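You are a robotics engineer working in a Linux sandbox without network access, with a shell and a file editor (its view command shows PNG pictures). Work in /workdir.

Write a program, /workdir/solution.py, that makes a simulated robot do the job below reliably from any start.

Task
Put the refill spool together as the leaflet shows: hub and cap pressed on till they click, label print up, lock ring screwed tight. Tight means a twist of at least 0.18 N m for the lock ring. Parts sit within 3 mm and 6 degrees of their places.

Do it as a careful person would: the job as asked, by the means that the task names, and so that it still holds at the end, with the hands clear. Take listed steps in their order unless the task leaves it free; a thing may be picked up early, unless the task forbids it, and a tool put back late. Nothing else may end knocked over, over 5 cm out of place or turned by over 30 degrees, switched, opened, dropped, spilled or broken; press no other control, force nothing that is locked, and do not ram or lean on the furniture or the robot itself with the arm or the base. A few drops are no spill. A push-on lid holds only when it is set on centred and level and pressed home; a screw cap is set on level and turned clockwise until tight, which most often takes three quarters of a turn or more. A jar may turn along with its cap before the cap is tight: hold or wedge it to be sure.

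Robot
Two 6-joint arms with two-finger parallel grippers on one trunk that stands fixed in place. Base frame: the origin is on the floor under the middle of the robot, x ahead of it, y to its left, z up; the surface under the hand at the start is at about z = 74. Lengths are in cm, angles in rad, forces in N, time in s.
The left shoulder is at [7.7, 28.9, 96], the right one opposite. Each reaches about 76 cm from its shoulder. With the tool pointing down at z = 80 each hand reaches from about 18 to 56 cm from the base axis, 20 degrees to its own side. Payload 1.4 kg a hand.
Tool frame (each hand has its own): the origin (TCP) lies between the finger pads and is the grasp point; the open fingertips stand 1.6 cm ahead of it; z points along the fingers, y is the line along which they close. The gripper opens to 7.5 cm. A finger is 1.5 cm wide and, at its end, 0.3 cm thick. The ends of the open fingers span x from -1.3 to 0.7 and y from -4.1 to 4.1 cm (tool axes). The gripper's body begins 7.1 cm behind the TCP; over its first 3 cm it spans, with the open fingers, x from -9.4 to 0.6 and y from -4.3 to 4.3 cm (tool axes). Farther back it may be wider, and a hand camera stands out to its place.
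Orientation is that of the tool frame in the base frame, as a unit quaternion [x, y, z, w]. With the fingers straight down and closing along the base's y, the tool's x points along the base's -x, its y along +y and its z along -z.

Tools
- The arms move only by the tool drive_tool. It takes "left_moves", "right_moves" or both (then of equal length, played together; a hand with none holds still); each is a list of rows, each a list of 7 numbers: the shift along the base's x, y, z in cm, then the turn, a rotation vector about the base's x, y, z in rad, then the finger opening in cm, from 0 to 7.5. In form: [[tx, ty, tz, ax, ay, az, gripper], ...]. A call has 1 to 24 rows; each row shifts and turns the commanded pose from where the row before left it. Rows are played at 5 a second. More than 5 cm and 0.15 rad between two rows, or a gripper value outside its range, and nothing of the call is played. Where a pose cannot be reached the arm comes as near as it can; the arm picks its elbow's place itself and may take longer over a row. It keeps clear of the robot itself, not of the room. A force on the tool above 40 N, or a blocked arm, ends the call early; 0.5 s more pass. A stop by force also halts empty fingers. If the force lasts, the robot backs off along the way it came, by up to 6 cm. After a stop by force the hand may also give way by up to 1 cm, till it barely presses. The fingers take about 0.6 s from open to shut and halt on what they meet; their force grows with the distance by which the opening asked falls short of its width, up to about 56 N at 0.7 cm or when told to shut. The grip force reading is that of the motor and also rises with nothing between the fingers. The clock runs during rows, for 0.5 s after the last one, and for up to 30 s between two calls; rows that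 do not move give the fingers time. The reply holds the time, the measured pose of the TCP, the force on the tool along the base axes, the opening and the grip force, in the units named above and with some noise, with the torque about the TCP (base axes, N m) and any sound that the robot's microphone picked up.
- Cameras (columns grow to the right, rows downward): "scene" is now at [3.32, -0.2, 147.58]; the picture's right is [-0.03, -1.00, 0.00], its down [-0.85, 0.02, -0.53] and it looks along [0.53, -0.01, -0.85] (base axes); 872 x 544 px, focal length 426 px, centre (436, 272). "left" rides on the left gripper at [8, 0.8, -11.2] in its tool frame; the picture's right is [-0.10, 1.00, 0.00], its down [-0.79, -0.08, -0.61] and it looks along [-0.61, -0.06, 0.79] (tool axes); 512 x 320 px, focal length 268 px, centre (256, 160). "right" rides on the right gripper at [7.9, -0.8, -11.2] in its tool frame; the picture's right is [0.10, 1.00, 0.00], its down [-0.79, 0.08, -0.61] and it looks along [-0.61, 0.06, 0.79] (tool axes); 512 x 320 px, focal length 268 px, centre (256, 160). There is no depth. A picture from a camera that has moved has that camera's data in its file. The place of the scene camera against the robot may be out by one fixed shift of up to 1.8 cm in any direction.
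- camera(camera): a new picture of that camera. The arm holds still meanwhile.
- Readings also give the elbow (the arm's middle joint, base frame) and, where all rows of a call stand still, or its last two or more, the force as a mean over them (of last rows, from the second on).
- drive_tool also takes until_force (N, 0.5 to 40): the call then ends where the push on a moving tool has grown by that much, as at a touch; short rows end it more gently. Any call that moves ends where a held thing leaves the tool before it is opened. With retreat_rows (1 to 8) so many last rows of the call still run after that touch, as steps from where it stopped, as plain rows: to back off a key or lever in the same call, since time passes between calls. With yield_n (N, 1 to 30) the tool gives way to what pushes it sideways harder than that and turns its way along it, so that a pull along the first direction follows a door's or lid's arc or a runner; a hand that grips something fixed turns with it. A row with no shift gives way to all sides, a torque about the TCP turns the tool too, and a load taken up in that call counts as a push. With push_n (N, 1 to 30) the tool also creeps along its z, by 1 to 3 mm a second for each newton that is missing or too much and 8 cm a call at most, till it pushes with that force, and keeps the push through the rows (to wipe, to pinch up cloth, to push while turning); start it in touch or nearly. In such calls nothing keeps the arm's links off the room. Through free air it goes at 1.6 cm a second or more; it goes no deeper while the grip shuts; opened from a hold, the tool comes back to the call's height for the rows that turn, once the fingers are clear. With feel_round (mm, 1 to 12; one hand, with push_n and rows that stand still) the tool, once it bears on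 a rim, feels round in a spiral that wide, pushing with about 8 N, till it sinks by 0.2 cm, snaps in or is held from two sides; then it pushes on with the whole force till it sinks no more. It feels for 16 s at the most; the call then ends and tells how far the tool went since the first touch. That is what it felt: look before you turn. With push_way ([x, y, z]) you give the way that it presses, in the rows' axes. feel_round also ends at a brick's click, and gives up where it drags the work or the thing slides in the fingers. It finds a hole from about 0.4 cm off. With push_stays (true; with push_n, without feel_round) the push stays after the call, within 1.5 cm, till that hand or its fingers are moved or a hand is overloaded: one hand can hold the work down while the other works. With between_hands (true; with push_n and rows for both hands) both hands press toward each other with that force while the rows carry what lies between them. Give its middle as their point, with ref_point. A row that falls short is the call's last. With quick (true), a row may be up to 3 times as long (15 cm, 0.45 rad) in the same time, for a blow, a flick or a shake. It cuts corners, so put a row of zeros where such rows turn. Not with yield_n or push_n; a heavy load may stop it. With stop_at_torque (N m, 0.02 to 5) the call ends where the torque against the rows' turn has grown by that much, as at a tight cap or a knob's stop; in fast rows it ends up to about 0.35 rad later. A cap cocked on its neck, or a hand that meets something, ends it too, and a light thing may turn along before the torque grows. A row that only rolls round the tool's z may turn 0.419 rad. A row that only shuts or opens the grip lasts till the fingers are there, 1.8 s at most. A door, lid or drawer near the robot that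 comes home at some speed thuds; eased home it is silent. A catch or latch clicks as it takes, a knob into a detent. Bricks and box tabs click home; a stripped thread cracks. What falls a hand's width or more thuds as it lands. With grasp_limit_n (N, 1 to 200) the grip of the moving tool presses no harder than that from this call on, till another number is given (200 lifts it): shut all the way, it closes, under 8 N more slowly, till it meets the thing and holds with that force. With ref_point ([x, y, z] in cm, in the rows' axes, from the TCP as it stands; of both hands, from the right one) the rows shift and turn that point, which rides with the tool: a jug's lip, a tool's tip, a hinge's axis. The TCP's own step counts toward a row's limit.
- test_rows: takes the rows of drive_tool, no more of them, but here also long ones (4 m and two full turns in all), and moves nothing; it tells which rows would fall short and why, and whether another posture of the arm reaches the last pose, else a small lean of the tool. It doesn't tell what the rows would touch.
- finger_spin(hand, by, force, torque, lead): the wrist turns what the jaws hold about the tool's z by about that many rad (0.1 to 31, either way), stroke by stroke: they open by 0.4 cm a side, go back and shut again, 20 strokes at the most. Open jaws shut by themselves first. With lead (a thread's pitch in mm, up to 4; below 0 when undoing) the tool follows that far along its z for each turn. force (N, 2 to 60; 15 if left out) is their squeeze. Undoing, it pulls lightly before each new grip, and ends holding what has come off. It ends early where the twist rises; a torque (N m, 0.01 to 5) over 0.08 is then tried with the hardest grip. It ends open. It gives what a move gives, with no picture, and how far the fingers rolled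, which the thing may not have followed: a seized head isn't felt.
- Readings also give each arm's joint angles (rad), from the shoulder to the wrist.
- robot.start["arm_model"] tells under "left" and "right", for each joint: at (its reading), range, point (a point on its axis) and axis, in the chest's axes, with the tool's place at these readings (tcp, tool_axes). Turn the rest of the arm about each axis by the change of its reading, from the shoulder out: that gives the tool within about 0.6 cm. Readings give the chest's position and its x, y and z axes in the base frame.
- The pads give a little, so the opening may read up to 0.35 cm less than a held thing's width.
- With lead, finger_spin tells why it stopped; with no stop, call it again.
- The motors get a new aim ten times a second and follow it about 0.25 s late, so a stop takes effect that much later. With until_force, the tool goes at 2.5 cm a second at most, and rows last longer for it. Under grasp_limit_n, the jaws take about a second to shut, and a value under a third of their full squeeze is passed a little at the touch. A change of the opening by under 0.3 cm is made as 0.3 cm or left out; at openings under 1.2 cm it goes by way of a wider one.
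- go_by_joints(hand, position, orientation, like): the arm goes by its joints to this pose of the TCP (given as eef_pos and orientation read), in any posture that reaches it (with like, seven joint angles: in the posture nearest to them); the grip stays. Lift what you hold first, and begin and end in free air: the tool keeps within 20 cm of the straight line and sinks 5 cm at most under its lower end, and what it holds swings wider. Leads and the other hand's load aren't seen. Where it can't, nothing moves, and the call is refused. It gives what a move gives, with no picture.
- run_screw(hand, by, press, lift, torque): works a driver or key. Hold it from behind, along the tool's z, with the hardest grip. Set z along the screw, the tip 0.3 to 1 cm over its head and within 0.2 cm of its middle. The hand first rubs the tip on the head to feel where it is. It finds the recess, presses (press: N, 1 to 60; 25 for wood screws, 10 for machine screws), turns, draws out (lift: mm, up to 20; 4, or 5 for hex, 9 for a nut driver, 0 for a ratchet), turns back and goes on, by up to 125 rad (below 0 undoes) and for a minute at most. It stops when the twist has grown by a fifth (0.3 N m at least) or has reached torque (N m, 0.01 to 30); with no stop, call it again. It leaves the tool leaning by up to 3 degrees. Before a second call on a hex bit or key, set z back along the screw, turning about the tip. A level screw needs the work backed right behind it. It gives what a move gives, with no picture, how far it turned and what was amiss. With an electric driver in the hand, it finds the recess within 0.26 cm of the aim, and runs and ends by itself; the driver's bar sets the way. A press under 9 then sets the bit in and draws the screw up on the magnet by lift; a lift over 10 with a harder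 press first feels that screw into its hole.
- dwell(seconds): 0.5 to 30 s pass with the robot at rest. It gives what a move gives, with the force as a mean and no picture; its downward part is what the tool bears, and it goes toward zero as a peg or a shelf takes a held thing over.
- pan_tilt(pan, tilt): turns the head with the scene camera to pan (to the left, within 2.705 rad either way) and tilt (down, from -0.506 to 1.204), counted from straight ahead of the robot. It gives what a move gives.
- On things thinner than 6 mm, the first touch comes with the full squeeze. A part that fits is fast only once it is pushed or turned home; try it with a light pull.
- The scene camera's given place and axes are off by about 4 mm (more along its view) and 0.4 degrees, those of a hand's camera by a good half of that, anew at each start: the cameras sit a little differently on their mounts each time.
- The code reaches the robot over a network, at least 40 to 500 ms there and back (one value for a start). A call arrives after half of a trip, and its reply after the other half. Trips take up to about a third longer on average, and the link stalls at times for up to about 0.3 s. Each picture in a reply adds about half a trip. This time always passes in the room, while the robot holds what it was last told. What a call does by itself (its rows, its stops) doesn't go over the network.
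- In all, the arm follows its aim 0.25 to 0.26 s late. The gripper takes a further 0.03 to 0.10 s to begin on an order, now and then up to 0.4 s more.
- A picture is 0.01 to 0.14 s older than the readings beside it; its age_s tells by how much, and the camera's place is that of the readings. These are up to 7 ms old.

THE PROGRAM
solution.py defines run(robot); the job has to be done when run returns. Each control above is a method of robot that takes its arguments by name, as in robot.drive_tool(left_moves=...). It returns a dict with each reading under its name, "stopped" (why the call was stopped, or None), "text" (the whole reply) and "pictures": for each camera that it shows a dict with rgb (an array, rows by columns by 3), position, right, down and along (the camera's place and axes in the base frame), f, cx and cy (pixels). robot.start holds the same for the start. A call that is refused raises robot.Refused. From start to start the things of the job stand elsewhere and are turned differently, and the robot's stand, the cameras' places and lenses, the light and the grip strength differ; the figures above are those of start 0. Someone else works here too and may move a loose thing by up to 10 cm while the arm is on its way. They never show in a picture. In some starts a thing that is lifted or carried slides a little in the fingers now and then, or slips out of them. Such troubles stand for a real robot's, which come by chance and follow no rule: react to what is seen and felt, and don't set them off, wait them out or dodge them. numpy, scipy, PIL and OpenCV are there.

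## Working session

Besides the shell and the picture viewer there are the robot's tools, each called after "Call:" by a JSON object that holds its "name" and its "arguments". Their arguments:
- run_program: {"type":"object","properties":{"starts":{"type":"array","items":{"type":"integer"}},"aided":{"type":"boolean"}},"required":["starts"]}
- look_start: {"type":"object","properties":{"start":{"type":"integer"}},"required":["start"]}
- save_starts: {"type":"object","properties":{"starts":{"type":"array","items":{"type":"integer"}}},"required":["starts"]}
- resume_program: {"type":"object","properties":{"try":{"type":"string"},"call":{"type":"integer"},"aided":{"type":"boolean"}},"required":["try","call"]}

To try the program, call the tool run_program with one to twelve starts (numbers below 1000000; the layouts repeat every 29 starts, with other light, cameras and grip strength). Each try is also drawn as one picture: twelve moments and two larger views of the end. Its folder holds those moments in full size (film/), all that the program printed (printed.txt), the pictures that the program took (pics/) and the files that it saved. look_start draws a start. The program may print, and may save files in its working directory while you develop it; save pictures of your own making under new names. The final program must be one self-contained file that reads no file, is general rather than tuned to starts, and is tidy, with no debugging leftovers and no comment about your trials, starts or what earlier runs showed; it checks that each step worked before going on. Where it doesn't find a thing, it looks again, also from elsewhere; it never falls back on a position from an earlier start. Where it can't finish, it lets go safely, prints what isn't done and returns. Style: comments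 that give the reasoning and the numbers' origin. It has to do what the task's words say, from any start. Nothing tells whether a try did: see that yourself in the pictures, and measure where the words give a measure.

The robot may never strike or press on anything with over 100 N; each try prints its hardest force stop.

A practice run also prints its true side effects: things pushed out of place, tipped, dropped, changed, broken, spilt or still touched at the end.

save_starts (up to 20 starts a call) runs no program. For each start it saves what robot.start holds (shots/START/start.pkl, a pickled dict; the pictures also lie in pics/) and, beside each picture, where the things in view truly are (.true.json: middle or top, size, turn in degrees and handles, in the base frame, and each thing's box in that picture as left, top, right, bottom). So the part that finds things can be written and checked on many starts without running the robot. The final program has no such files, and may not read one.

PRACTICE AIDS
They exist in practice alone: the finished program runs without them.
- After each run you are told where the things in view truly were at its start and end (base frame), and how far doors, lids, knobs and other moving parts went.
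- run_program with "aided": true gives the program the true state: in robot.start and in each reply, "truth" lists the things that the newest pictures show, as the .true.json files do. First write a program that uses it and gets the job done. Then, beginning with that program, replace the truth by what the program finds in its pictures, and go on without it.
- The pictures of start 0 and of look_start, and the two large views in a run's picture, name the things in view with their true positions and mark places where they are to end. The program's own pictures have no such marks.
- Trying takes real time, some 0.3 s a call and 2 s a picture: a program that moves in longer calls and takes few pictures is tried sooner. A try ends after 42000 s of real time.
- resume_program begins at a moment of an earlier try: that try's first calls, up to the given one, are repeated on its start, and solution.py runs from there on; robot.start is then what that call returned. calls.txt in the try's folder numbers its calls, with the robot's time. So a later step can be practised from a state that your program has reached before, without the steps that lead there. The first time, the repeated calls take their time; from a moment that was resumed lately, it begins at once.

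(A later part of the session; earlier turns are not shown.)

```bash
cd /workdir; cat src/50_job.py
```

```text
# ---------------------------------------------------------------------------
# The job.
# ---------------------------------------------------------------------------

TABLE = 74.
STAND = 2.2         # the flange tray's stands, the highest thing of the trays
HIGH = 88.          # the TCP of an empty hand passes over everything so high
SEEN = .45          # the least score that counts as a sighting

# How each part is held: how far off its axis, its width there, the height of
# the fingertips over its underside, the opening beforehand, the squeeze (N),
# and whether the fingertips feel their way down to what lies under them.
Hold = namedtuple("Hold", "offset width tip opening squeeze feel")
HOLDS = {
    LOWER: Hold(0, 3.86, PLATE, 6., 200, True),
    HUB: Hold(0, 5., 1.8, 7.5, 200, False),
    REFILL: Hold(4.3, 3.75, 2.4, 5.5, 200, False),
    UPPER: Hold(4.55, 4.9, 0, 6.1, 200, True),
    LABEL: Hold(3.15, 2.1, 0, 3.3, 20, True),
    RING: Hold(0, 5.48, .8, 6.8, 200, False),
    CARTRIDGE: Hold(0, 2.9, 3.7, 5., 20, False),
    CAP: Hold(0, 3.8, 1.1, 6., 200, False)}

# The height of each part's underside in the finished spool.
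SEATS = {LOWER: 0, HUB: .4, REFILL: .4, UPPER: 4.2, LABEL: 4.6, RING: 4.8, CARTRIDGE: .4, CAP: 5.4}

# The table within reach is mapped in cells, at half a tray's height.
CELL = .5
MAP = np.dstack(np.broadcast_arrays(
    *np.meshgrid(np.arange(20, 74, CELL), np.arange(-62, 62, CELL)), TABLE + .6))


def hand_points(opening):
    """Points over the fingers, the gripper's body and its camera."""
    fingers = sum(finger_edges(opening, np.array([NIB[2], .8, 0, -1.5, -3, -5])), ())
    body = [(x, y, -7.1) for x in np.linspace(-9.4, .6, 6) for y in np.linspace(-4.3, 4.3, 5)]
    camera = [(x, y, z) for x, z in ((6, -9), (8.5, -8.5), (10.5, -10), (11, -12))
              for y in (-3, -1, 1, 3)]
    return np.concatenate([*fingers, body, camera])


def grasp(part, pose, yaw, tilt, side):
    """The tool's pose that takes the part, closing square to its axis."""
    hold, R = HOLDS[part], tool_axes(yaw, tilt)
    R = swing(R[:, 1], R[:, 1] - pose.axis * (R[:, 1] @ pose.axis)) @ R
    # A leaning finger's end is 1.1 cm wide, so one corner hangs lower.
    nib = pose.raised(hold.tip + .55 * abs(R[:, 0] @ pose.axis)).p + side * hold.offset * R[:, 1]
    return Pose(nib - R @ NIB, R)


def table_map(view, colour):
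    """Which places of the table have the colour."""
    found = (sample(view.coloured(colour), view.project(MAP)) > .5).astype(np.uint8)
    return cv2.morphologyEx(found, cv2.MORPH_CLOSE, np.ones((3, 3)))


def level(pose):
    return Pose(pose.p, swing(pose.axis, UP) @ pose.R)


def apart(a, b):
    return float(np.linalg.norm((a.p - b.p)[:2]))


def resting(part, place, lean=0., toward=0.):
    """The part with its middle over the place and its lowest point level with it."""
    R = turn(np.cross(UP, heading(toward)) * lean)
    low = (part.section @ [-np.sin(lean), np.cos(lean)]).min()
    return Pose(place - R[:, 2] * [1, 1, 0] * part.height / 2 - UP * low, R)


class Job:
    def __init__(self, robot):
        self.robot, self.ear = robot, Ear()
        self.arms = [Arm(robot, side, self.ear) for side in ("left", "right")]
        self.arm = self.arms[0]         # the one at work; the other is parked
        self.where = {}                 # each part's pose as last seen
        self.fitted = []                # the parts of the spool so far
        self.strayed = set()            # parts that may lie anyhow, after a mishap
        self.unconfirmed = {}           # sightings that no hand camera has borne out
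        self.held = None                # the part in the hand
        self.in_hand = Pose()           # its pose in the tool frame
        self.tried = []                 # (part, yaw) of the grasps so far
        self.table = None               # the scene camera's latest view
        self.rims = np.zeros((0, 2))    # points along the trays' rims

    # -- Finding things ------------------------------------------------------

    def park(self, arm):
        """Off to its side, where it hides nothing from the scene camera."""
        side = np.sign(arm.base[1])
        spot = Pose([25, 50 * side, 98], tool_axes(.8 * side))
        if arm.miss(spot)[0] > 4:
            arm.travel(spot, HIGH + 5)

    def use(self, arm):
        if arm is not self.arm:
            self.park(self.arm)
            self.arm = arm

    def seek(self, view, part, centre, reach):
        """Search for a loose part as it is laid out, then as it may have fallen."""
        def right_flange(pose):
            """Only the lower flange is closed in the middle."""
            if part is UPPER and LOWER in self.where:
                return apart(pose, self.where[LOWER]) > 3.5 or pose.p[2] > TABLE + 3
            middle = pose(polar(.8, np.arange(8.), PLATE))[None]
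            closed = view.share(view.coloured("dark"), middle)[0] > .5
            return not part.windows or closed == (part is LOWER)

        # Table and tray floors are 0.4 cm apart, which one search covers.
        floors = [(np.r_[centre[:2], TABLE + height], reach) for height in (.2, STAND)]
        floors = floors[::-1] if part in (UPPER, LABEL) else floors
        if self.fitted:
            floors.append((self.where[self.widest].raised(self.widest.height).p, 7))
        postures = [(0, 0)] + list(product((.3, .65), np.arange(6) * np.pi / 3))
        best = Sighting(None, 0.)
        for k, (posture, (place, far)) in enumerate(product(postures, floors)):
            usual = k == 0 and part not in self.strayed
            lean = .01 if usual and part is not CAP else .15
            seen = view.search(part, resting(part, place, *posture), far,
                               [1, 1, .3, lean, lean, .3], right_flange)
            best = better(best, seen, .04)
            if best.score > (.55 if usual else .8):
                break
            self.strayed.add(part)
        return best

    def survey(self, parts):
        """Find the spool, the trays and these parts roughly, by the scene camera."""
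        for arm in self.arms:
            self.park(arm)
        picture = self.robot.camera(camera="scene")["pictures"]["scene"]
        view = self.table = View(picture, camera_pose(picture))
        if self.fitted:
            self.spot_spool(view)
        for part in parts:
            self.where.pop(part, None)
            seen = self.seek(view, part, MAP.mean((0, 1)), (26, 60))
            log('survey', part, seen)
            # The leaflet's drawings look like the parts. A sighting that has
            # led nowhere once is not followed again.
            doubted = self.unconfirmed.get(part) if part in self.strayed else None
            if seen.score > SEEN and not (doubted and apart(seen.pose, doubted) < 2):
                self.where[part] = self.unconfirmed[part] = seen.pose
        trays, _ = cv2.findContours(table_map(view, "green"), cv2.RETR_EXTERNAL,
                                    cv2.CHAIN_APPROX_NONE)
        edges = np.zeros(MAP.shape[:2], np.uint8)
        cv2.polylines(edges, [np.int32(cv2.boxPoints(cv2.minAreaRect(tray)).round())
                              for tray in trays if cv2.contourArea(tray) > 600], True, 1)
        self.rims = MAP[edges > 0][:, :2]

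    def hunt(self, part):
        """Search the table with the hand cameras for what the scene camera misses."""
        for arm, bearing, far in product(self.arms, (-.9, -.3, .3, .9), (22, 38)):
            self.use(arm)
            over = np.r_[(arm.base + far * heading(bearing))[:2], HIGH + 4]
            arm.travel(Pose(over, tool_axes(bearing, .2)), HIGH)
            seen = self.seek(self.view(), part, over + 9 * heading(bearing), 15)
            log('hunt', part, seen)
            if seen.score > .65:
                self.where[part] = seen.pose
                return
        raise Setback(f"the {part.name} is nowhere to be seen")

    def view(self, part=None):
        """A hand picture, with the load and the parts near this one as what may hide."""
        view = self.arm.view()
        view.solids = [(other, pose) for other, pose in self.where.items()
                       if part and other is not self.held and apart(pose, self.where[part]) < 16]
        if self.held:
            self.check_load(view)
            view.solids.append((self.held, self.arm.tool @ self.in_hand))
        return view

    def spot(self, view, part, close=False):
        """Find a part near where it was; tells how far it has moved."""
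        before, loose = self.where[part], part not in self.fitted
        # The cap is small enough to lean on a tray's rim.
        lean = .15 if loose and (part is CAP or part in self.strayed) else .01
        spread = [1, 1, .4, lean, lean, .3]
        seen = view.refine(part, before, spread) if close else Sighting(before, 0.)
        for reach in (2, 12):
            if seen.score < .7:
                seen = better(seen, view.search(part, before, reach, spread))
        if loose and seen.score < (.8 if part in self.strayed else .6):
            self.strayed.add(part)
            seen = better(seen, self.seek(view, part, before.p, 12), .04)
        log('spot', part, seen)
        if seen.score < SEEN:
            raise Setback(f"the {part.name} is not in sight")
        self.unconfirmed.pop(part, None)
        if part is LOWER and seen.score > .8 and lean < .1 and view is not self.table:
            self.arm.learn_level(seen.pose.axis)
        self.where[part] = seen.pose if angle(seen.pose.axis, UP) > .06 else level(seen.pose)
        return apart(seen.pose, before)

    def calibrate(self, arm):
        """Learn how the hand is turned, from the lower flange seen from two places."""
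        self.use(arm)
        expected, last = np.r_[self.where[LOWER].p[:2], TABLE], None
        for side in (-1, 1, -1, 1):
            yaw = arm.bearing(self.where[LOWER].p)
            R = tool_axes(yaw, .35)
            offset = 5 * side * R[:, 1] - 9 * heading(yaw) + UP * 12
            arm.travel(arm.in_reach(Pose(self.where[LOWER].p + offset, R)), HIGH)
            seen = arm.view().search(LOWER, self.where[LOWER], 13, [1, 1, .8, .06, .06, .3])
            log('calib', LOWER, seen)
            if seen.score < .6:
                continue
            own = arm.tool.inv @ seen.pose
            arm.learn_level(seen.pose.axis)
            self.where[LOWER] = level(arm.tool @ own)
            if last:
                q, read, before = last
                levers = arm.skew(q) @ read.R @ before.p, arm.tool.R @ own.p
                gap = arm.read.p + levers[1] - read.p - levers[0]
                if np.linalg.norm(gap[:2]) < 1.5:       # else it was moved meanwhile
                    arm.learn_heading(q, levers[0], arm.q, levers[1], gap)
                    gap = expected - (arm.tool @ own).p
                    arm.shift = arm.shift + (gap if np.linalg.norm(gap) < 3.5 else UP * gap[2])
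                    self.where[LOWER] = level(arm.tool @ own)
                    log('zeros', np.degrees(rotvec(arm.skew(arm.q))), arm.shift)
                    return
            last = arm.q, arm.read, own
        raise Setback(f"the {arm.side} hand's camera does not find the lower flange")

    @property
    def widest(self):
        """The topmost wide part of the spool."""
        return [part for part in self.fitted if part.radius > 6][-1]

    def shift_spool(self, shift, but=None):
        for part in self.fitted:
            if part is not but:
                self.where[part] = self.where[part].moved(shift)

    def spot_spool(self, view, close=False):
        """Find the spool by its widest part, then by its hub's neck."""
        widest = self.widest
        before = self.where[widest]
        view.riders = [(part, self.where[part].p[2] - before.p[2]) for part in self.fitted
                       if SEATS[part] + part.height > SEATS[widest] + widest.height]
        moved = self.spot(view, widest, close)
        view.riders = []
        self.shift_spool(self.where[widest].p - before.p, but=widest)
        view.solids += [(part, self.where[part]) for part in self.fitted]
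        if widest is not LOWER and CAP not in self.fitted and view is not self.table:
            seen = view.refine(HUB, self.where[HUB], [.15, .15, .03, .002, .002, .01], (4, 2.5, 2))
            log('neck', HUB, seen)
            if seen.score > SEEN:
                self.where[HUB] = Pose(np.r_[seen.pose.p[:2], self.where[HUB].p[2]])
        return moved

    def spot_through(self, view):
        """A wide load hides all of the spool but the neck, seen through its hole."""
        view.solids += [(part, self.where[part]) for part in self.fitted]
        seen = view.refine(HUB, self.where[HUB], [.4, .4, .15, .002, .002, .01])
        log('through', HUB, seen, seen.pose.p - self.where[HUB].p)
        if seen.score > .6:
            self.shift_spool(seen.pose.p - self.where[HUB].p)

    def seat(self, part):
        """The middle of the part's underside once it is fitted."""
        guide = HUB if HUB in self.fitted else LOWER
        return self.where[guide].p + UP * (SEATS[part] - SEATS[guide])

    def check_load(self, view):
        """See that the part is still in the hand, and how it sits there."""
        part, tool = self.held, self.arm.tool
        if self.arm.opening < HOLDS[part].width - .6:
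            raise Setback(f"the {part.name} has slipped out of the fingers")
        spread = [.3, .3, .3, .04, .04, .04]
        seen = view.refine(part, tool @ self.in_hand, spread)
        if seen.score < .8:
            # It can only have slid along the pads, or turned between them.
            turned = [tool @ Pose(NIB, turn([0, a, 0])) @ self.in_hand.moved(-NIB)
                      for a in np.arange(-.5, .51, .1)]
            slides = np.array(list(product(np.arange(-1.2, 1.21, .2), repeat=2))) @ tool.R.T[::2]
            seen = better(seen, view.refine(part, view.likeliest(part, turned, slides), spread), .05)
        log('load', part, seen, (tool.inv @ seen.pose).p - self.in_hand.p)
        if seen.score > SEEN:
            # Sightings are averaged, unless the part has slid.
            now = tool.inv @ seen.pose
            slid = (np.linalg.norm(now.p - self.in_hand.p) > .4
                    or angle(now.axis, self.in_hand.axis) > .05)
            self.in_hand = now if slid else between(self.in_hand, now, .6)

    # -- Planning ------------------------------------------------------------

    def headroom(self, points, skip=(), margin=.8):
        """How far the points clear the tops of the parts under them."""
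        room = 9.
        for part, pose in self.where.items():
            over = np.linalg.norm((points - pose.p)[:, :2], axis=1) < part.radius + margin
            if part not in skip and over.any():
                top = pose.raised(part.height).p[2] + part.radius * np.hypot(*pose.axis[:2])
                room = min(room, points[over, 2].min() - top)
        return room

    def choose_grasp(self, part):
        """The arm, yaw, tilt and side that take the part most nearly upright."""
        pose, hold, options = self.where[part], HOLDS[part], []
        for arm in self.arms:
            bearing = arm.bearing(pose.p)
            # An arm that would fall short of the spool can only hand the part on.
            short = self.fitted and np.linalg.norm((self.seat(part) - arm.base)[:2]) > 50
            yaws = bearing + np.arange(-1.5, 1.6, .25)
            for yaw, side in product(yaws, (-1, 1)[:1 + (hold.offset > 0)]):
                upright = grasp(part, pose, yaw, 0, side)
                cost = (.04 * abs(yaw - bearing) + .002 * np.linalg.norm(pose.p - arm.base)
                        + bool(short) + abs(upright.R[2, 1])
                        + sum(.15 for p, y in self.tried if p is part and abs(wrap(yaw - y)) < .6))
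                # Fingers that reach low keep away from the trays' rims.
                tips = upright(NIB + np.outer([-.5, -.35, .35, .5], [0, hold.opening, 0]))
                if tips[0, 2] < TABLE + 1.6 and len(self.rims):
                    gap = np.linalg.norm(tips[:, None, :2] - self.rims, axis=-1).min()
                    cost += .3 * max(2.5 - gap, 0)
                square = np.arctan2(-pose.axis @ heading(yaw), pose.axis[2])
                options += [(cost + abs(tilt - square), arm, yaw, tilt, side)
                            for tilt in np.arange(-.42, .71, .07) if abs(tilt - square) < .95]
        # What the part itself rests on is no obstacle.
        skip = [part] + (self.fitted if pose.p[2] > TABLE + 3 else [])
        for _, arm, *way in sorted(options, key=lambda option: option[0]):
            tool = grasp(part, pose, *way)
            if (self.headroom(tool(hand_points(hold.opening)), skip) > .3
                    and arm.joints_for(tool.moved(UP * 3), .7) is not None
                    and arm.joints_for(tool, 1) is not None):
                return arm, way
        raise Setback(f"the {part.name} lies where no hand can take it")

    def safe_height(self, goal):
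        """The lowest height of the TCP at which hand and load pass to the goal."""
        start, part = self.arm.tool, self.held
        points = hand_points(self.arm.opening)
        if part:
            rim = polar(np.array([[.5], [1]]) * part.radius, np.arange(24) * np.pi / 12, 0)
            points = np.r_[points, self.in_hand(rim.reshape(-1, 3))]
        room = 9.
        for share in np.linspace(0, 1, 15):
            tool = between(start, goal, share)
            placed = Pose(np.r_[tool.p[:2], TABLE], tool.R)(points)
            room = min(room, self.headroom(placed, [part], 2.), placed[:, 2].min() - TABLE - STAND)
        return TABLE - room + 2

    def choose_set_down(self, place, rise, spin=None):
        """How to turn the load so that the arm can lower it to the place."""
        arm, options = self.arm, []
        now = level(arm.tool @ self.in_hand)
        points = hand_points(arm.opening + 1)
        turns = (np.arange(-np.pi, np.pi, .15) if spin is None
                 else spin - now.spin + np.arange(6) * SECTOR)
        for a in turns:
            pose = Pose(place, now.spun(a).R)
            tool = pose @ self.in_hand.inv
            q = arm.joints_for(tool, 3)
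            if (q is not None and arm.joints_for(tool.moved(UP * rise)) is not None
                    and self.headroom(tool(points), self.fitted + [self.held]) > 1):
                strain = abs(q[5]) + .5 * abs(q[5] - arm.q[5]) + abs(q[4] - np.pi / 2)
                options.append((strain, pose))
        if not options:
            raise Setback(f"the {self.held.name} cannot be set down there")
        return min(options, key=lambda option: option[0])[1].R

    def free_site(self, part):
        """Bare table within the upright reach of both arms, or near that."""
        def distance(point):
            return np.linalg.norm((MAP - point)[..., :2], axis=-1)
        free = table_map(self.table, "wood")
        for other in sorted(self.where, key=lambda other: other is not part):
            free[distance(self.where[other].p) < other.radius + 1] = other is part
        room = cv2.distanceTransform(np.pad(free, 1), cv2.DIST_L2, 5)[1:-1, 1:-1] * CELL - part.radius
        far = np.max([distance(arm.base) for arm in self.arms], 0)
        merit = np.minimum(room, 3) + .3 * np.minimum(room, 6) - .5 * np.maximum(far - 43, 0)
        merit[room < .5] = -99
        return np.r_[MAP.reshape(-1, 3)[merit.argmax(), :2], TABLE]

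    # -- Taking and leaving --------------------------------------------------

    def approach(self, part):
        """Bring the open hand just over the part; tells the pose that takes it."""
        hold = HOLDS[part]
        over = part.height - hold.tip + 1.3
        for _ in range(5):
            arm, way = self.choose_grasp(part)
            self.use(arm)
            before = self.where[part]
            tool = grasp(part, before, *way)
            arm.travel(arm.in_reach(tool.moved(UP * 8 - 2.5 * heading(way[0]))), HIGH)
            if self.spot(self.view(part), part) > 3 or angle(self.where[part].axis, before.axis) > .25:
                continue
            # A last look from just over it, as it may have been moved meanwhile.
            tool = grasp(part, self.where[part], *way)
            arm.grip = hold.opening
            arm.move(tool.moved(UP * (over + .7)), step=2)
            arm.settle(tool.moved(UP * over))
            if self.spot(self.view(part), part, close=True) < .8:
                tool = grasp(part, self.where[part], *way)
                arm.line_up(tool.moved(UP * (over - .8)), .15)
                self.tried.append((part, way[0]))
                log('grasp', way)
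                return tool
        raise Setback(f"the {part.name} does not stay in its place")

    def pick(self, part):
        if part not in self.where:
            self.hunt(part)
        goal = self.approach(part)
        arm, hold = self.arm, HOLDS[part]
        if arm.descend(goal, .7) > .35:
            raise Setback(f"the fingers were stopped above the {part.name}")
        if hold.feel:
            arm.descend(goal.moved(-UP * .6), .3, 2.5)
        log('state', arm.tool.p - goal.p)
        # Shut gently first, so that the part slides to the middle unjammed.
        arm.set_grip(0, grasp_limit_n=7)
        arm.set_grip(0, grasp_limit_n=hold.squeeze)
        log('shut')
        if abs(arm.opening - hold.width + .1) > .4:
            raise Setback(f"the fingers missed the {part.name}")
        self.held, self.in_hand = part, arm.tool.inv @ self.where[part]
        self.in_hand.p[1] = np.sign(self.in_hand.p[1]) * hold.offset
        arm.rise(arm.tool.p[2] + 2.5, 1.)
        self.view()

    def release(self, wider):
        """Open the fingers by so much and lift them clear."""
        arm, part = self.arm, self.held
        arm.ease()
        self.where[part] = level(arm.tool @ self.in_hand)
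        arm.set_grip(HOLDS[part].width + wider)
        self.held = None
        arm.rise(arm.tool.p[2] + 3.5, 1.)
        arm.grip = 7.5

    def put_aside(self):
        """Set the load down on a free place of the table."""
        arm, part = self.arm, self.held
        site = self.free_site(part)
        goal = Pose(site, self.choose_set_down(site, 4)) @ self.in_hand.inv
        arm.travel(goal.moved(UP * 2.5), self.safe_height(goal), 2.5)
        self.view()
        arm.descend(goal.moved(-UP * 1.5))
        self.release(1.)
        self.spot(self.view(part), part, close=True)
```

```bash
cd /workdir; cat src/60_steps.py; cat dev/dbg.py dev/e2.py dev/build.py
```

```text
    # -- Putting parts on the spool ------------------------------------------

    def over_spool(self, R, height, aside=0.):
        """The tool's pose that holds the load, turned as R, over the spool's
        axis; height is its underside's over its seat."""
        tool = Pose(self.seat(self.held) + UP * height, R) @ self.in_hand.inv
        return tool.moved(aside * np.sign(self.in_hand.p[1]) * unit(tool.R[:, 1] * [1, 1, 0]))

    def top(self):
        return max(self.where[part].p[2] + part.height for part in self.fitted)

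    def take_aim(self):
        """See load and spool in one picture, so that the camera's errors cancel.
        Tells whether the spool is about where it was."""
        view = self.view()
        if self.held.radius > 4:
            self.spot_through(view)
            return True
        return self.spot_spool(view, close=True) < .5

    def bring_over(self, part, spin=None):
        """Carry the load over the spool; tells how it is turned, and the height
        over its seat at which it meets the spool's top."""
        arm = self.arm
        top = max(SEATS[p] + p.height for p in self.fitted) - SEATS[part]
        for _ in range(4):
            R = self.choose_set_down(self.seat(part), top + 3, spin)
            # A wide load hides the spool, so that is seen from beside it first.
            sight = self.over_spool(R, top + 3, (part.radius + 3) * (part.radius > 4))
            arm.travel(sight, self.safe_height(sight), 2.5)
            if self.spot_spool(self.view()) > 3:
                continue
            arm.settle(self.over_spool(R, top + 1.5))
            if self.take_aim():
                return R, top
        raise Setback("the spool does not stay in its place")

    def slide_on(self, part, stop):
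        """Lower the load till its underside is stop (cm) over its seat."""
        arm = self.arm
        R, top = self.bring_over(part)
        if part is RING:
            # The thread draws the ring straight as it takes; against a hard
            # grip that jerk would pop the hub off.
            arm.set_grip(0, grasp_limit_n=8)
        # The refill passes the neck freely and is aimed over the hub's shoulder.
        hover = top + (-1.2 if part is REFILL else .5)
        # The chamfers catch about 2.5 mm. After a miss it looks again, and
        # then tries round about, in case the camera errs.
        for aside in np.array([(0, 0, 0), (0, 0, 0), (.2, 0, 0), (-.1, .17, 0), (-.1, -.17, 0)]):
            arm.line_up(self.over_spool(R, top + .7), .15, self.in_hand.p)
            arm.descend(self.over_spool(R, hover + .2), point=self.in_hand.p)
            self.take_aim()
            arm.line_up(self.over_spool(R, hover).moved(aside), .08, self.in_hand.p)
            log('aim', part)
            left = arm.descend(self.over_spool(R, stop).moved(aside), point=self.in_hand.p)
            log('state', left)
            if left < .45:
                return
            arm.ease()
            arm.rise(self.over_spool(R, hover + 1).p[2], 1.)
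        raise Setback(f"the {part.name} does not slide on")

    def hook(self, part):
        """A finger is in the hole of a flat part, so it cannot be threaded on
        level: its far side is dipped over the hub's neck, then it is let go."""
        arm = self.arm
        R, top = self.bring_over(part, self.where[LOWER].spin if part is UPPER else None)
        away = np.sign(self.in_hand.p[1]) * unit(self.over_spool(R, 0).R[:, 1] * [1, 1, 0])
        lean = .16
        R = turn(np.cross(UP, away) * lean) @ R
        low = top + .15 - 2.1 * lean        # the hole's near edge stays over the neck
        arm.settle(self.over_spool(R, low + 1.4, .2))
        self.take_aim()
        point = self.in_hand.p
        arm.line_up(self.over_spool(R, low + .6, .2), point=point)
        log('aim', part)
        left = arm.descend(self.over_spool(R, low, .2), .4, 3, point)
        log('state', left)
        # Drawn back till the hole's far edge lies against the neck.
        for _ in range(3):
            if (self.over_spool(R, low, -.2)(point) - arm.tool(point)) @ away < -.1:
                arm.nudge(self.over_spool(R, low, -.2), 0, point)
        self.release(.6)

    def press(self):
        """Push harder and harder till the snap fit is heard to take."""
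        arm = self.arm
        for force in (10, 20, 30):
            if self.ear.unsnapped:
                arm.push(force)
                log('press')
        # The last newtons under the arm's own stop at 40 N.
        for _ in range(4):
            if self.ear.unsnapped and arm.force[2] < 35 and not arm.reply["stopped"]:
                arm.drive([np.r_[-UP * .2, 0, 0, 0]] * 3 + [np.zeros(6)] * 3)
                log('press')
        arm.ease()

    def put_on(self, part):
        if part in (UPPER, LABEL):
            return self.hook(part)
        if part in (HUB, CAP):
            self.ear.unsnapped = True
        # Refill and cartridge are let go well on their way, before a finger
        # meets the hub; the ring's thread takes 0.9 cm over its seat.
        self.slide_on(part, {HUB: 0, REFILL: 2.4, RING: .75, CARTRIDGE: 2.4, CAP: .2}[part])
        if part is HUB:
            self.press()
        elif part is RING:
            self.arm.push(6)
            log('state')
        self.release(.4 if part is REFILL else 1.5)

    def inspect(self, part):
        """Look at the spool from above; tells whether the part sits on it."""
        arm, before = self.arm, dict(self.where)
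        R = tool_axes(arm.bearing(self.seat(part)))
        over = np.r_[self.seat(part)[:2], self.where[LOWER].p[2] + 13] + 2 * R[:, 0]
        arm.grip = 7.5
        arm.travel(arm.in_reach(Pose(over, R)), over[2] - 2)
        view = self.view()
        others = [other for other in self.fitted if other is not part]
        high = .9 * (part is RING)          # it is not screwed down yet
        self.where[part] = Pose(self.seat(part) + UP * high, self.where[part].R)
        self.fitted = others + [part]
        try:
            self.spot_spool(view)
            seen = view.refine(part, self.where[part], [.4, .4, .4, .08, .08, .1])
            off = seen.pose.p - self.seat(part) - UP * high
            log('inspect', part, seen, off)
            # The task's 3 mm and 6 degrees; the cap's lower edge is not told
            # from the ring's around it, so its click has the last word.
            slack = 2.5 if part is CAP else 1
            seated = (seen.score > .6 and np.linalg.norm(off[:2]) < .3 * slack
                      and abs(off[2]) < .4 * slack and angle(seen.pose.axis, UP) < .1
                      and (part not in (REFILL, UPPER) or view.score(HUB, self.where[HUB]) > SEEN))
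        except Setback:
            seated = False
        if not seated:
            self.fitted, self.where = others, before
        return seated

    def press_home(self, yaw):
        """Press with the fingertips on the top of the hub, ring or cap."""
        arm = self.arm
        part, opening = next((part, opening) for part, opening in ((CAP, 0), (RING, 4.4), (HUB, 3.2))
                             if part in self.fitted)
        R = tool_axes(yaw)

        def goal(height):
            return Pose(self.where[part].raised(part.height + height).p - R @ NIB, R)
        arm.travel(goal(4), goal(4).p[2])
        self.spot_spool(self.view())
        arm.set_grip(opening, grasp_limit_n=200)
        arm.move(goal(1.5), step=2)
        arm.line_up(goal(.6))
        arm.descend(goal(-.7))
        self.press()
        arm.rise(goal(3).p[2], 1.)
        arm.grip = 7.5

    # -- The lock ring -------------------------------------------------------

    def see_ring(self, yaw):
        """Come down over the ring on the hub; tells how far it is over its seat."""
        arm = self.arm
        if self.ear.unsnapped:      # a hub that has popped would turn with the ring
            self.press_home(yaw)
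        for _ in range(3):
            goal = grasp(RING, self.where[RING], yaw, 0, 0).moved(UP * 2.5)
            arm.grip = 7.5
            arm.travel(goal, self.safe_height(goal) if apart(arm.tool, goal) > 3 else goal.p[2])
            arm.settle(goal.moved(-UP * .6))
            view = self.view()
            if self.spot_spool(view, close=True) < 1.5:
                break
        seat = self.seat(RING)
        guess = Pose(np.r_[seat[:2], self.where[RING].p[2]])
        seen = view.refine(RING, guess, [.2, .2, .4, .05, .05, .1])
        log('ring', RING, seen, seen.pose.p - seat)
        if seen.score < .6:
            raise Setback("the lock ring is not in sight on the hub")
        self.where[RING] = level(seen.pose)
        return seen.pose.p[2] - seat[2]

    def turn_ring(self, yaw, by, firmly=False):
        """One stroke clockwise; tells whether the twist ended it."""
        arm = self.arm
        goal = grasp(RING, self.where[RING], yaw, 0, 0)
        arm.line_up(goal.moved(UP), .15)
        if arm.descend(goal, .6) > .35:
            raise Setback("the fingers were stopped above the lock ring")
        # A light grip cannot pry the hub off.
        arm.set_grip(0, grasp_limit_n=12)
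        if abs(arm.opening - HOLDS[RING].width) > .4:
            raise Setback("the fingers missed the lock ring")
        if firmly:
            arm.set_grip(0, grasp_limit_n=200)
            arm.push(8, np.zeros((4, 6)))
            stopped = arm.push(8, arm.roll(by, .08), stop_at_torque=TWIST)
        else:
            stopped = arm.push(8, arm.roll(by, .13), stop_at_torque=.1)
        log('state', by)
        arm.ease()
        arm.set_grip(7.5)
        arm.rise(arm.tool.p[2] + 2.5, 1.)
        return "torque" in str(stopped)

    def run_ring_down(self):
        """Long strokes of one hand, for as long as they get the ring down."""
        arm, gaps = self.arm, [9, 9]
        for _ in range(12):
            ring = self.where[RING]
            yaws = [yaw for yaw in arm.bearing(ring.p) + np.arange(-2.1, 2.11, .1)
                    if arm.joints_for(grasp(RING, ring, yaw, 0, 0).moved(UP * 2.5)) is not None]
            if len(yaws) < 8:
                raise Setback("the spool is too far off to turn its ring")
            gaps.append(self.see_ring(yaws[-2]))
            if gaps[-1] < .06 or gaps[-1] > gaps[-3] - .1:
                break
            # No farther than to its seat, past which the spool would wander.
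            by = min(yaws[-2] - yaws[1], 2 * np.pi * gaps[-1] / PITCH)
            stopped = self.turn_ring(yaws[-2], by)
            if gaps[-1] < .3 and (stopped or by < yaws[-2] - yaws[1]):
                break

    def ledge(self, arm, yaw):
        """The pose in which shut fingers, leaning in from the arm's side, rest
        on the lower flange where it stands out from under the refill."""
        out = heading(yaw + np.copysign(np.pi / 2, arm.base[1]))
        R = turn(np.cross(UP, out) * .7) @ tool_axes(yaw)
        return Pose(self.where[LOWER].p + out * 6.6 + UP * (PLATE + .12) - R @ NIB, R)

    def hold_down(self, arm):
        """Pin the spool to the table; tells the hand's yaw."""
        for yaw in (0, .3, -.3, .6, -.6):
            pose = self.ledge(arm, yaw)
            if (self.headroom(pose(hand_points(2)), self.fitted, 2.) > 1
                    and arm.joints_for(pose) is not None
                    and arm.joints_for(pose.raised(-8).moved(UP * 2), 0) is not None):
                break
        else:
            raise Setback("there is no room to hold the spool")
        self.use(arm)
        arm.grip = 7.5
        arm.travel(self.ledge(arm, yaw).raised(-8).moved(UP * 2), HIGH)
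        self.spot_spool(self.view())
        arm.set_grip(0, grasp_limit_n=20)
        arm.settle(self.ledge(arm, yaw).raised(-3).moved(UP * .7))
        self.spot_spool(self.view(), close=True)
        pose = self.ledge(arm, yaw)
        arm.settle(pose.moved(UP * 1.3))
        arm.line_up(pose.moved(UP * .6))
        arm.descend(pose.moved(-UP * .6), .4, 3)
        log('state', arm.tool.p - pose.p)
        arm.push(15, push_stays=True)
        log('state', arm.tool.p - pose.p)
        return yaw

    def tighten(self):
        """The spool slips on the table at about the twist that is asked for,
        so the other hand holds it for the last part of a turn."""
        arm = self.arm
        other = self.arms[arm is self.arms[0]]
        try:
            yaw = self.hold_down(other) + .3
            self.arm = arm
            for _ in range(12):
                down = self.see_ring(yaw) < .25
                if self.turn_ring(yaw, .64, down) and down and not self.ear.unsnapped:
                    return
            raise Setback("the lock ring does not get tight")
        finally:
            self.arm = arm
            if other.tool.p[2] < HIGH:
                other.drive(np.zeros((1, 6)))
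                other.ease()
                other.move(other.tool.raised(-7).moved(UP), step=1.5)
                other.grip = 7.5
            self.park(other)

    # -- The leaflet's steps -------------------------------------------------

    def prepare(self):
        self.survey(PARTS)
        if LOWER not in self.where:
            self.hunt(LOWER)
        for arm in self.arms[::-1]:
            self.calibrate(arm)

    def fit(self, part):
        """One step of the leaflet, taken up at whatever stage it was left."""
        if part is LOWER:
            # The spool is built where both hands reach it upright.
            self.pick(LOWER)
            self.put_aside()
            self.fitted = [LOWER]
            return
        if part not in self.fitted:
            there = part in self.where and apart(self.where[part], self.where[LOWER]) < 1.5
            if not (there and self.inspect(part)):
                self.pick(part)
                self.put_on(part)
                if not self.inspect(part):
                    raise Setback(f"the {part.name} has not come to sit on its place")
        if part is RING:
            self.run_ring_down()
            self.tighten()
        if self.ear.unsnapped:
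            self.press_home(self.arm.bearing(self.seat(part)))
        if self.ear.unsnapped:
            if part in (HUB, CAP):      # it is taken off, to be set on afresh
                self.fitted.remove(part)
                self.pick(part)
            raise Setback(f"the {'cap' if part is CAP else 'hub'} does not click")

    def free_hand(self):
        """Put down what the hand still holds, and lift it clear."""
        arm = self.arm
        arm.drive(np.zeros((3, 6)))
        arm.ease()
        if self.held and arm.opening > HOLDS[self.held].width - .6:
            arm.rise(self.safe_height(arm.tool), 1.)
            self.put_aside()
        self.held = None
        arm.set_grip(arm.opening + 1)
        arm.rise(HIGH)
        arm.grip = 7.5

    def persist(self, step, *parts):
        """Take a step; after a setback, look the table over and try again."""
        for tries_left in range(TRIES - 1, -1, -1):
            try:
                if tries_left < TRIES - 1:
                    self.free_hand()
                    loose = [part for part in parts if part not in self.fitted]
                    self.strayed.update(loose)
                    self.survey(loose)
                return step(*parts)
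            except (Setback, self.robot.Refused) as setback:
                log('SETBACK', setback)
                if not tries_left:
                    raise Setback(setback) from None
                print(f"Trying again: {setback}.")

    def withdraw(self):
        """End with both hands empty and clear of the work."""
        for move in (self.free_hand, self.let_go, *(partial(self.park, arm) for arm in self.arms)):
            try:
                move()
            except (Setback, self.robot.Refused) as setback:
                print(f"While withdrawing: {setback}.")

    def let_go(self):
        """The last resort for a load with no free place: down where it is."""
        if self.held:
            self.arm.descend(Pose(np.r_[self.arm.tool.p[:2], TABLE], self.arm.tool.R), 1.)
            self.release(1.)


PITCH = .3          # of the ring's thread: 0.9 cm in three turns
TWIST = .35         # N m; twice the 0.18 asked, as the reading has the joints' friction in it
TRIES = 6


def run(robot):
    job, done = Job(robot), []
    try:
        job.persist(job.prepare)
        for part in PARTS:
            job.persist(job.fit, part)
            done.append(part)
        print("The spool is put together.")
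    except Setback as setback:
        left = ", ".join(part.name for part in PARTS if part not in done)
        print(f"Not done: {left}; {setback}.")
    finally:
        job.withdraw()
import pickle
np.set_printoptions(suppress=True,linewidth=200,precision=2)
TN={'lower flange':LOWER,'refill hub':HUB,'filament refill':REFILL,'upper flange':UPPER,'label ring':LABEL,'lock ring':RING,'desiccant cartridge':CARTRIDGE,'hub cap':CAP}
def tpose(t): return Pose([*t['centre'][:2],t['foot_top_z'][0]],turn(UP*np.radians(t['yaw']+30)))
class Spy:
    def __init__(s,robot):
        s.r=robot; s.start=robot.start; s.Refused=robot.Refused; s.log=[]; s.truth={}; s.see(robot.start); s.n=0; s.npic=0
    def see(s,r):
        for t in r.get('truth') or []:
            if t['name'] in TN: s.truth[TN[t['name']]]=t
    def __getattr__(s,name):
        def f(**k):
            r=getattr(s.r,name)(**k); s.see(r); G['out']+=[f"{s.n+1} HEARD {r['heard']}\n"] if r.get('heard') else []; s.n+=1; s.npic+=name=='camera'; s.log.append((name,k,{a:b for a,b in r.items() if a!='pictures'})); return r
        return f
    def tt(s,*parts):
        return ' | '.join(f"{p.name[:6]} {s.truth[p]['centre']} tilt {s.truth[p]['tilt']} yaw {s.truth[p]['yaw']}" for p in parts)
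def extra(r):
    keys=('time_s','left','right','chest','head')
    return ' / '.join(l for l in r['text'].split('\n') if not l.startswith(keys))
def state(a,tag=''):
    print(f"{tag:10s} p{a.tool.p} lean{np.degrees(-a.tool.axis[:2])} F{a.force} T{np.array(a.reply[a.side+'_ft_torque'])} op {a.opening} gf {a.reply[a.side+'_grip_force']} t {a.reply['time_s']} {extra(a.reply)[:300]}")
G={'fits':[],'out':[]}
_view=Arm.view
def _v(self,*a):
    v=G['view']=_view(self,*a); G['tool']=self.tool; G['opening']=self.opening; return v
Arm.view=_v
def dump():
    open('debug.txt','w').write(''.join(G['out']))
    pickle.dump(G['job'].robot.log,open('log.pkl','wb')); pickle.dump(G['fits'],open('fits.pkl','wb'))
def log(tag,*a):
    job=G['job']; spy=job.robot; out=[]
    for x in a:
        if isinstance(x,Part):
            t=spy.truth.get(x); out.append(x.name[:6]+(f" true {tpose(t).p} t{t['tilt']}" if t else ''))
        elif isinstance(x,Sighting) and x.pose is None: out.append('none')
        elif isinstance(x,Sighting): out.append(f"s{x.score:.2f} {x.pose.p} lean{np.degrees(x.pose.axis[:2])}")
        elif isinstance(x,(float,list,np.ndarray)): out.append(str(np.round(np.array(x,float),2)))
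        else: out.append(str(x))
    arm=job.arm; r=arm.reply
    S=[x for x in a if isinstance(x,Sighting)]
    if S and tag!='survey' and S[0].pose is not None and 'view' in G:
        v=G['view']; P=[x for x in a if isinstance(x,Part)][0]
        G['fits'].append(dict(n=spy.n,tag=tag,part=P.name,pose=(S[0].pose.p,S[0].pose.R),score=S[0].score,pic=spy.npic,cam=(v.pose.p,v.pose.R),f=v.f,tool=(G['tool'].p,G['tool'].R),opening=G['opening'],solids=[(q.name,w.p,w.R) for q,w in v.solids]+[(q.name,S[0].pose.raised(h).p,S[0].pose.R) for q,h in v.riders],truth={q.name:t for q,t in spy.truth.items()}))
    if tag=='aim':
        P=a[0]; g=HUB if HUB in job.fitted else LOWER; b=(arm.tool@job.in_hand).p-job.seat(P); t=tpose(spy.truth[P]).p-tpose(spy.truth[g]).p-UP*(SEATS[P]-SEATS[g]) if P in spy.truth else b*np.nan
        out=[P.name[:6],f'believed {b} true {t} err {np.linalg.norm((b-t)[:2]):.2f} lean {np.degrees((arm.tool@job.in_hand).axis[:2])} t{spy.truth[P]["tilt"] if P in spy.truth else ""}']
    if tag in('shut','press','state'): out.append(f"p{arm.tool.p} F{arm.force} Tz {r[arm.side+'_ft_torque'][2]} op {arm.opening} gf {r[arm.side+'_grip_force']} {extra(r)[:200]}")
    G['out'].append(' '.join([f"{spy.n:3d} {arm.side[0]} {tag}",*out])+'\n')
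def begin(robot):
    job=G['job']=Job(Spy(robot)); return job
def snapshot(job):
    P=lambda p:(p.p,p.R)
    arms=[{k:(P(v) if isinstance(v,Pose) else v) for k,v in a.__dict__.items() if k not in('robot','chain','ear')} for a in job.arms]
    s=dict(arms=arms,arm=job.arms.index(job.arm),where={p.name:P(w) for p,w in job.where.items()},fitted=[p.name for p in job.fitted],held=job.held and job.held.name,in_hand=P(job.in_hand),rims=job.rims,unsnapped=job.ear.unsnapped,table=(job.table.rgb.astype(np.uint8),job.table.f,job.table.centre+.5,P(job.table.pose)),start=dict(job.robot.start))
    pickle.dump(s,open(f'snap{job.robot.n}.pkl','wb')); G['out'].append(f'SNAP {job.robot.n}\n')
def restore(robot,s):
    s=pickle.load(open(s,'rb')); spy=Spy(robot); spy.start=s['start']; job=G['job']=Job(spy); N={p.name:p for p in PARTS}
    for a,d in zip(job.arms,s['arms']):
        a.__dict__.update(d); a.read=Pose(*a.read)
    job.arm=job.arms[s['arm']]; job.where={N[n]:Pose(*w) for n,w in s['where'].items()}; job.fitted=[N[n] for n in s['fitted']]
    job.held=N.get(s['held']); job.in_hand=Pose(*s['in_hand']); job.rims=s['rims']; job.ear.unsnapped=s.get('unsnapped',False)
    if 'table' in s: rgb,f,c,p=s['table']; job.table=View(dict(rgb=rgb,f=f,cx=c[0],cy=c[1]),Pose(*p))
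    return job
_run=run; _Job=Job
class Job(_Job):
    def __init__(self,robot):
        super().__init__(robot); G['job']=self
    def persist(self,step,*parts):
        log('STEP',*parts); super().persist(step,*parts); snapshot(self)
def run(robot):
    try: _run(Spy(robot))
    finally: dump()
"""python3 dev/build.py [main file]: joins src/[0-8]*.py and an optional experiment into solution.py"""
import glob,sys
t=''.join(open(f).read() for f in sorted(glob.glob('/workdir/src/[0-8]*.py')))
for f in sys.argv[1:]: t+='\n\n'+open(f).read()
open('/workdir/solution.py','w').write(t)
```

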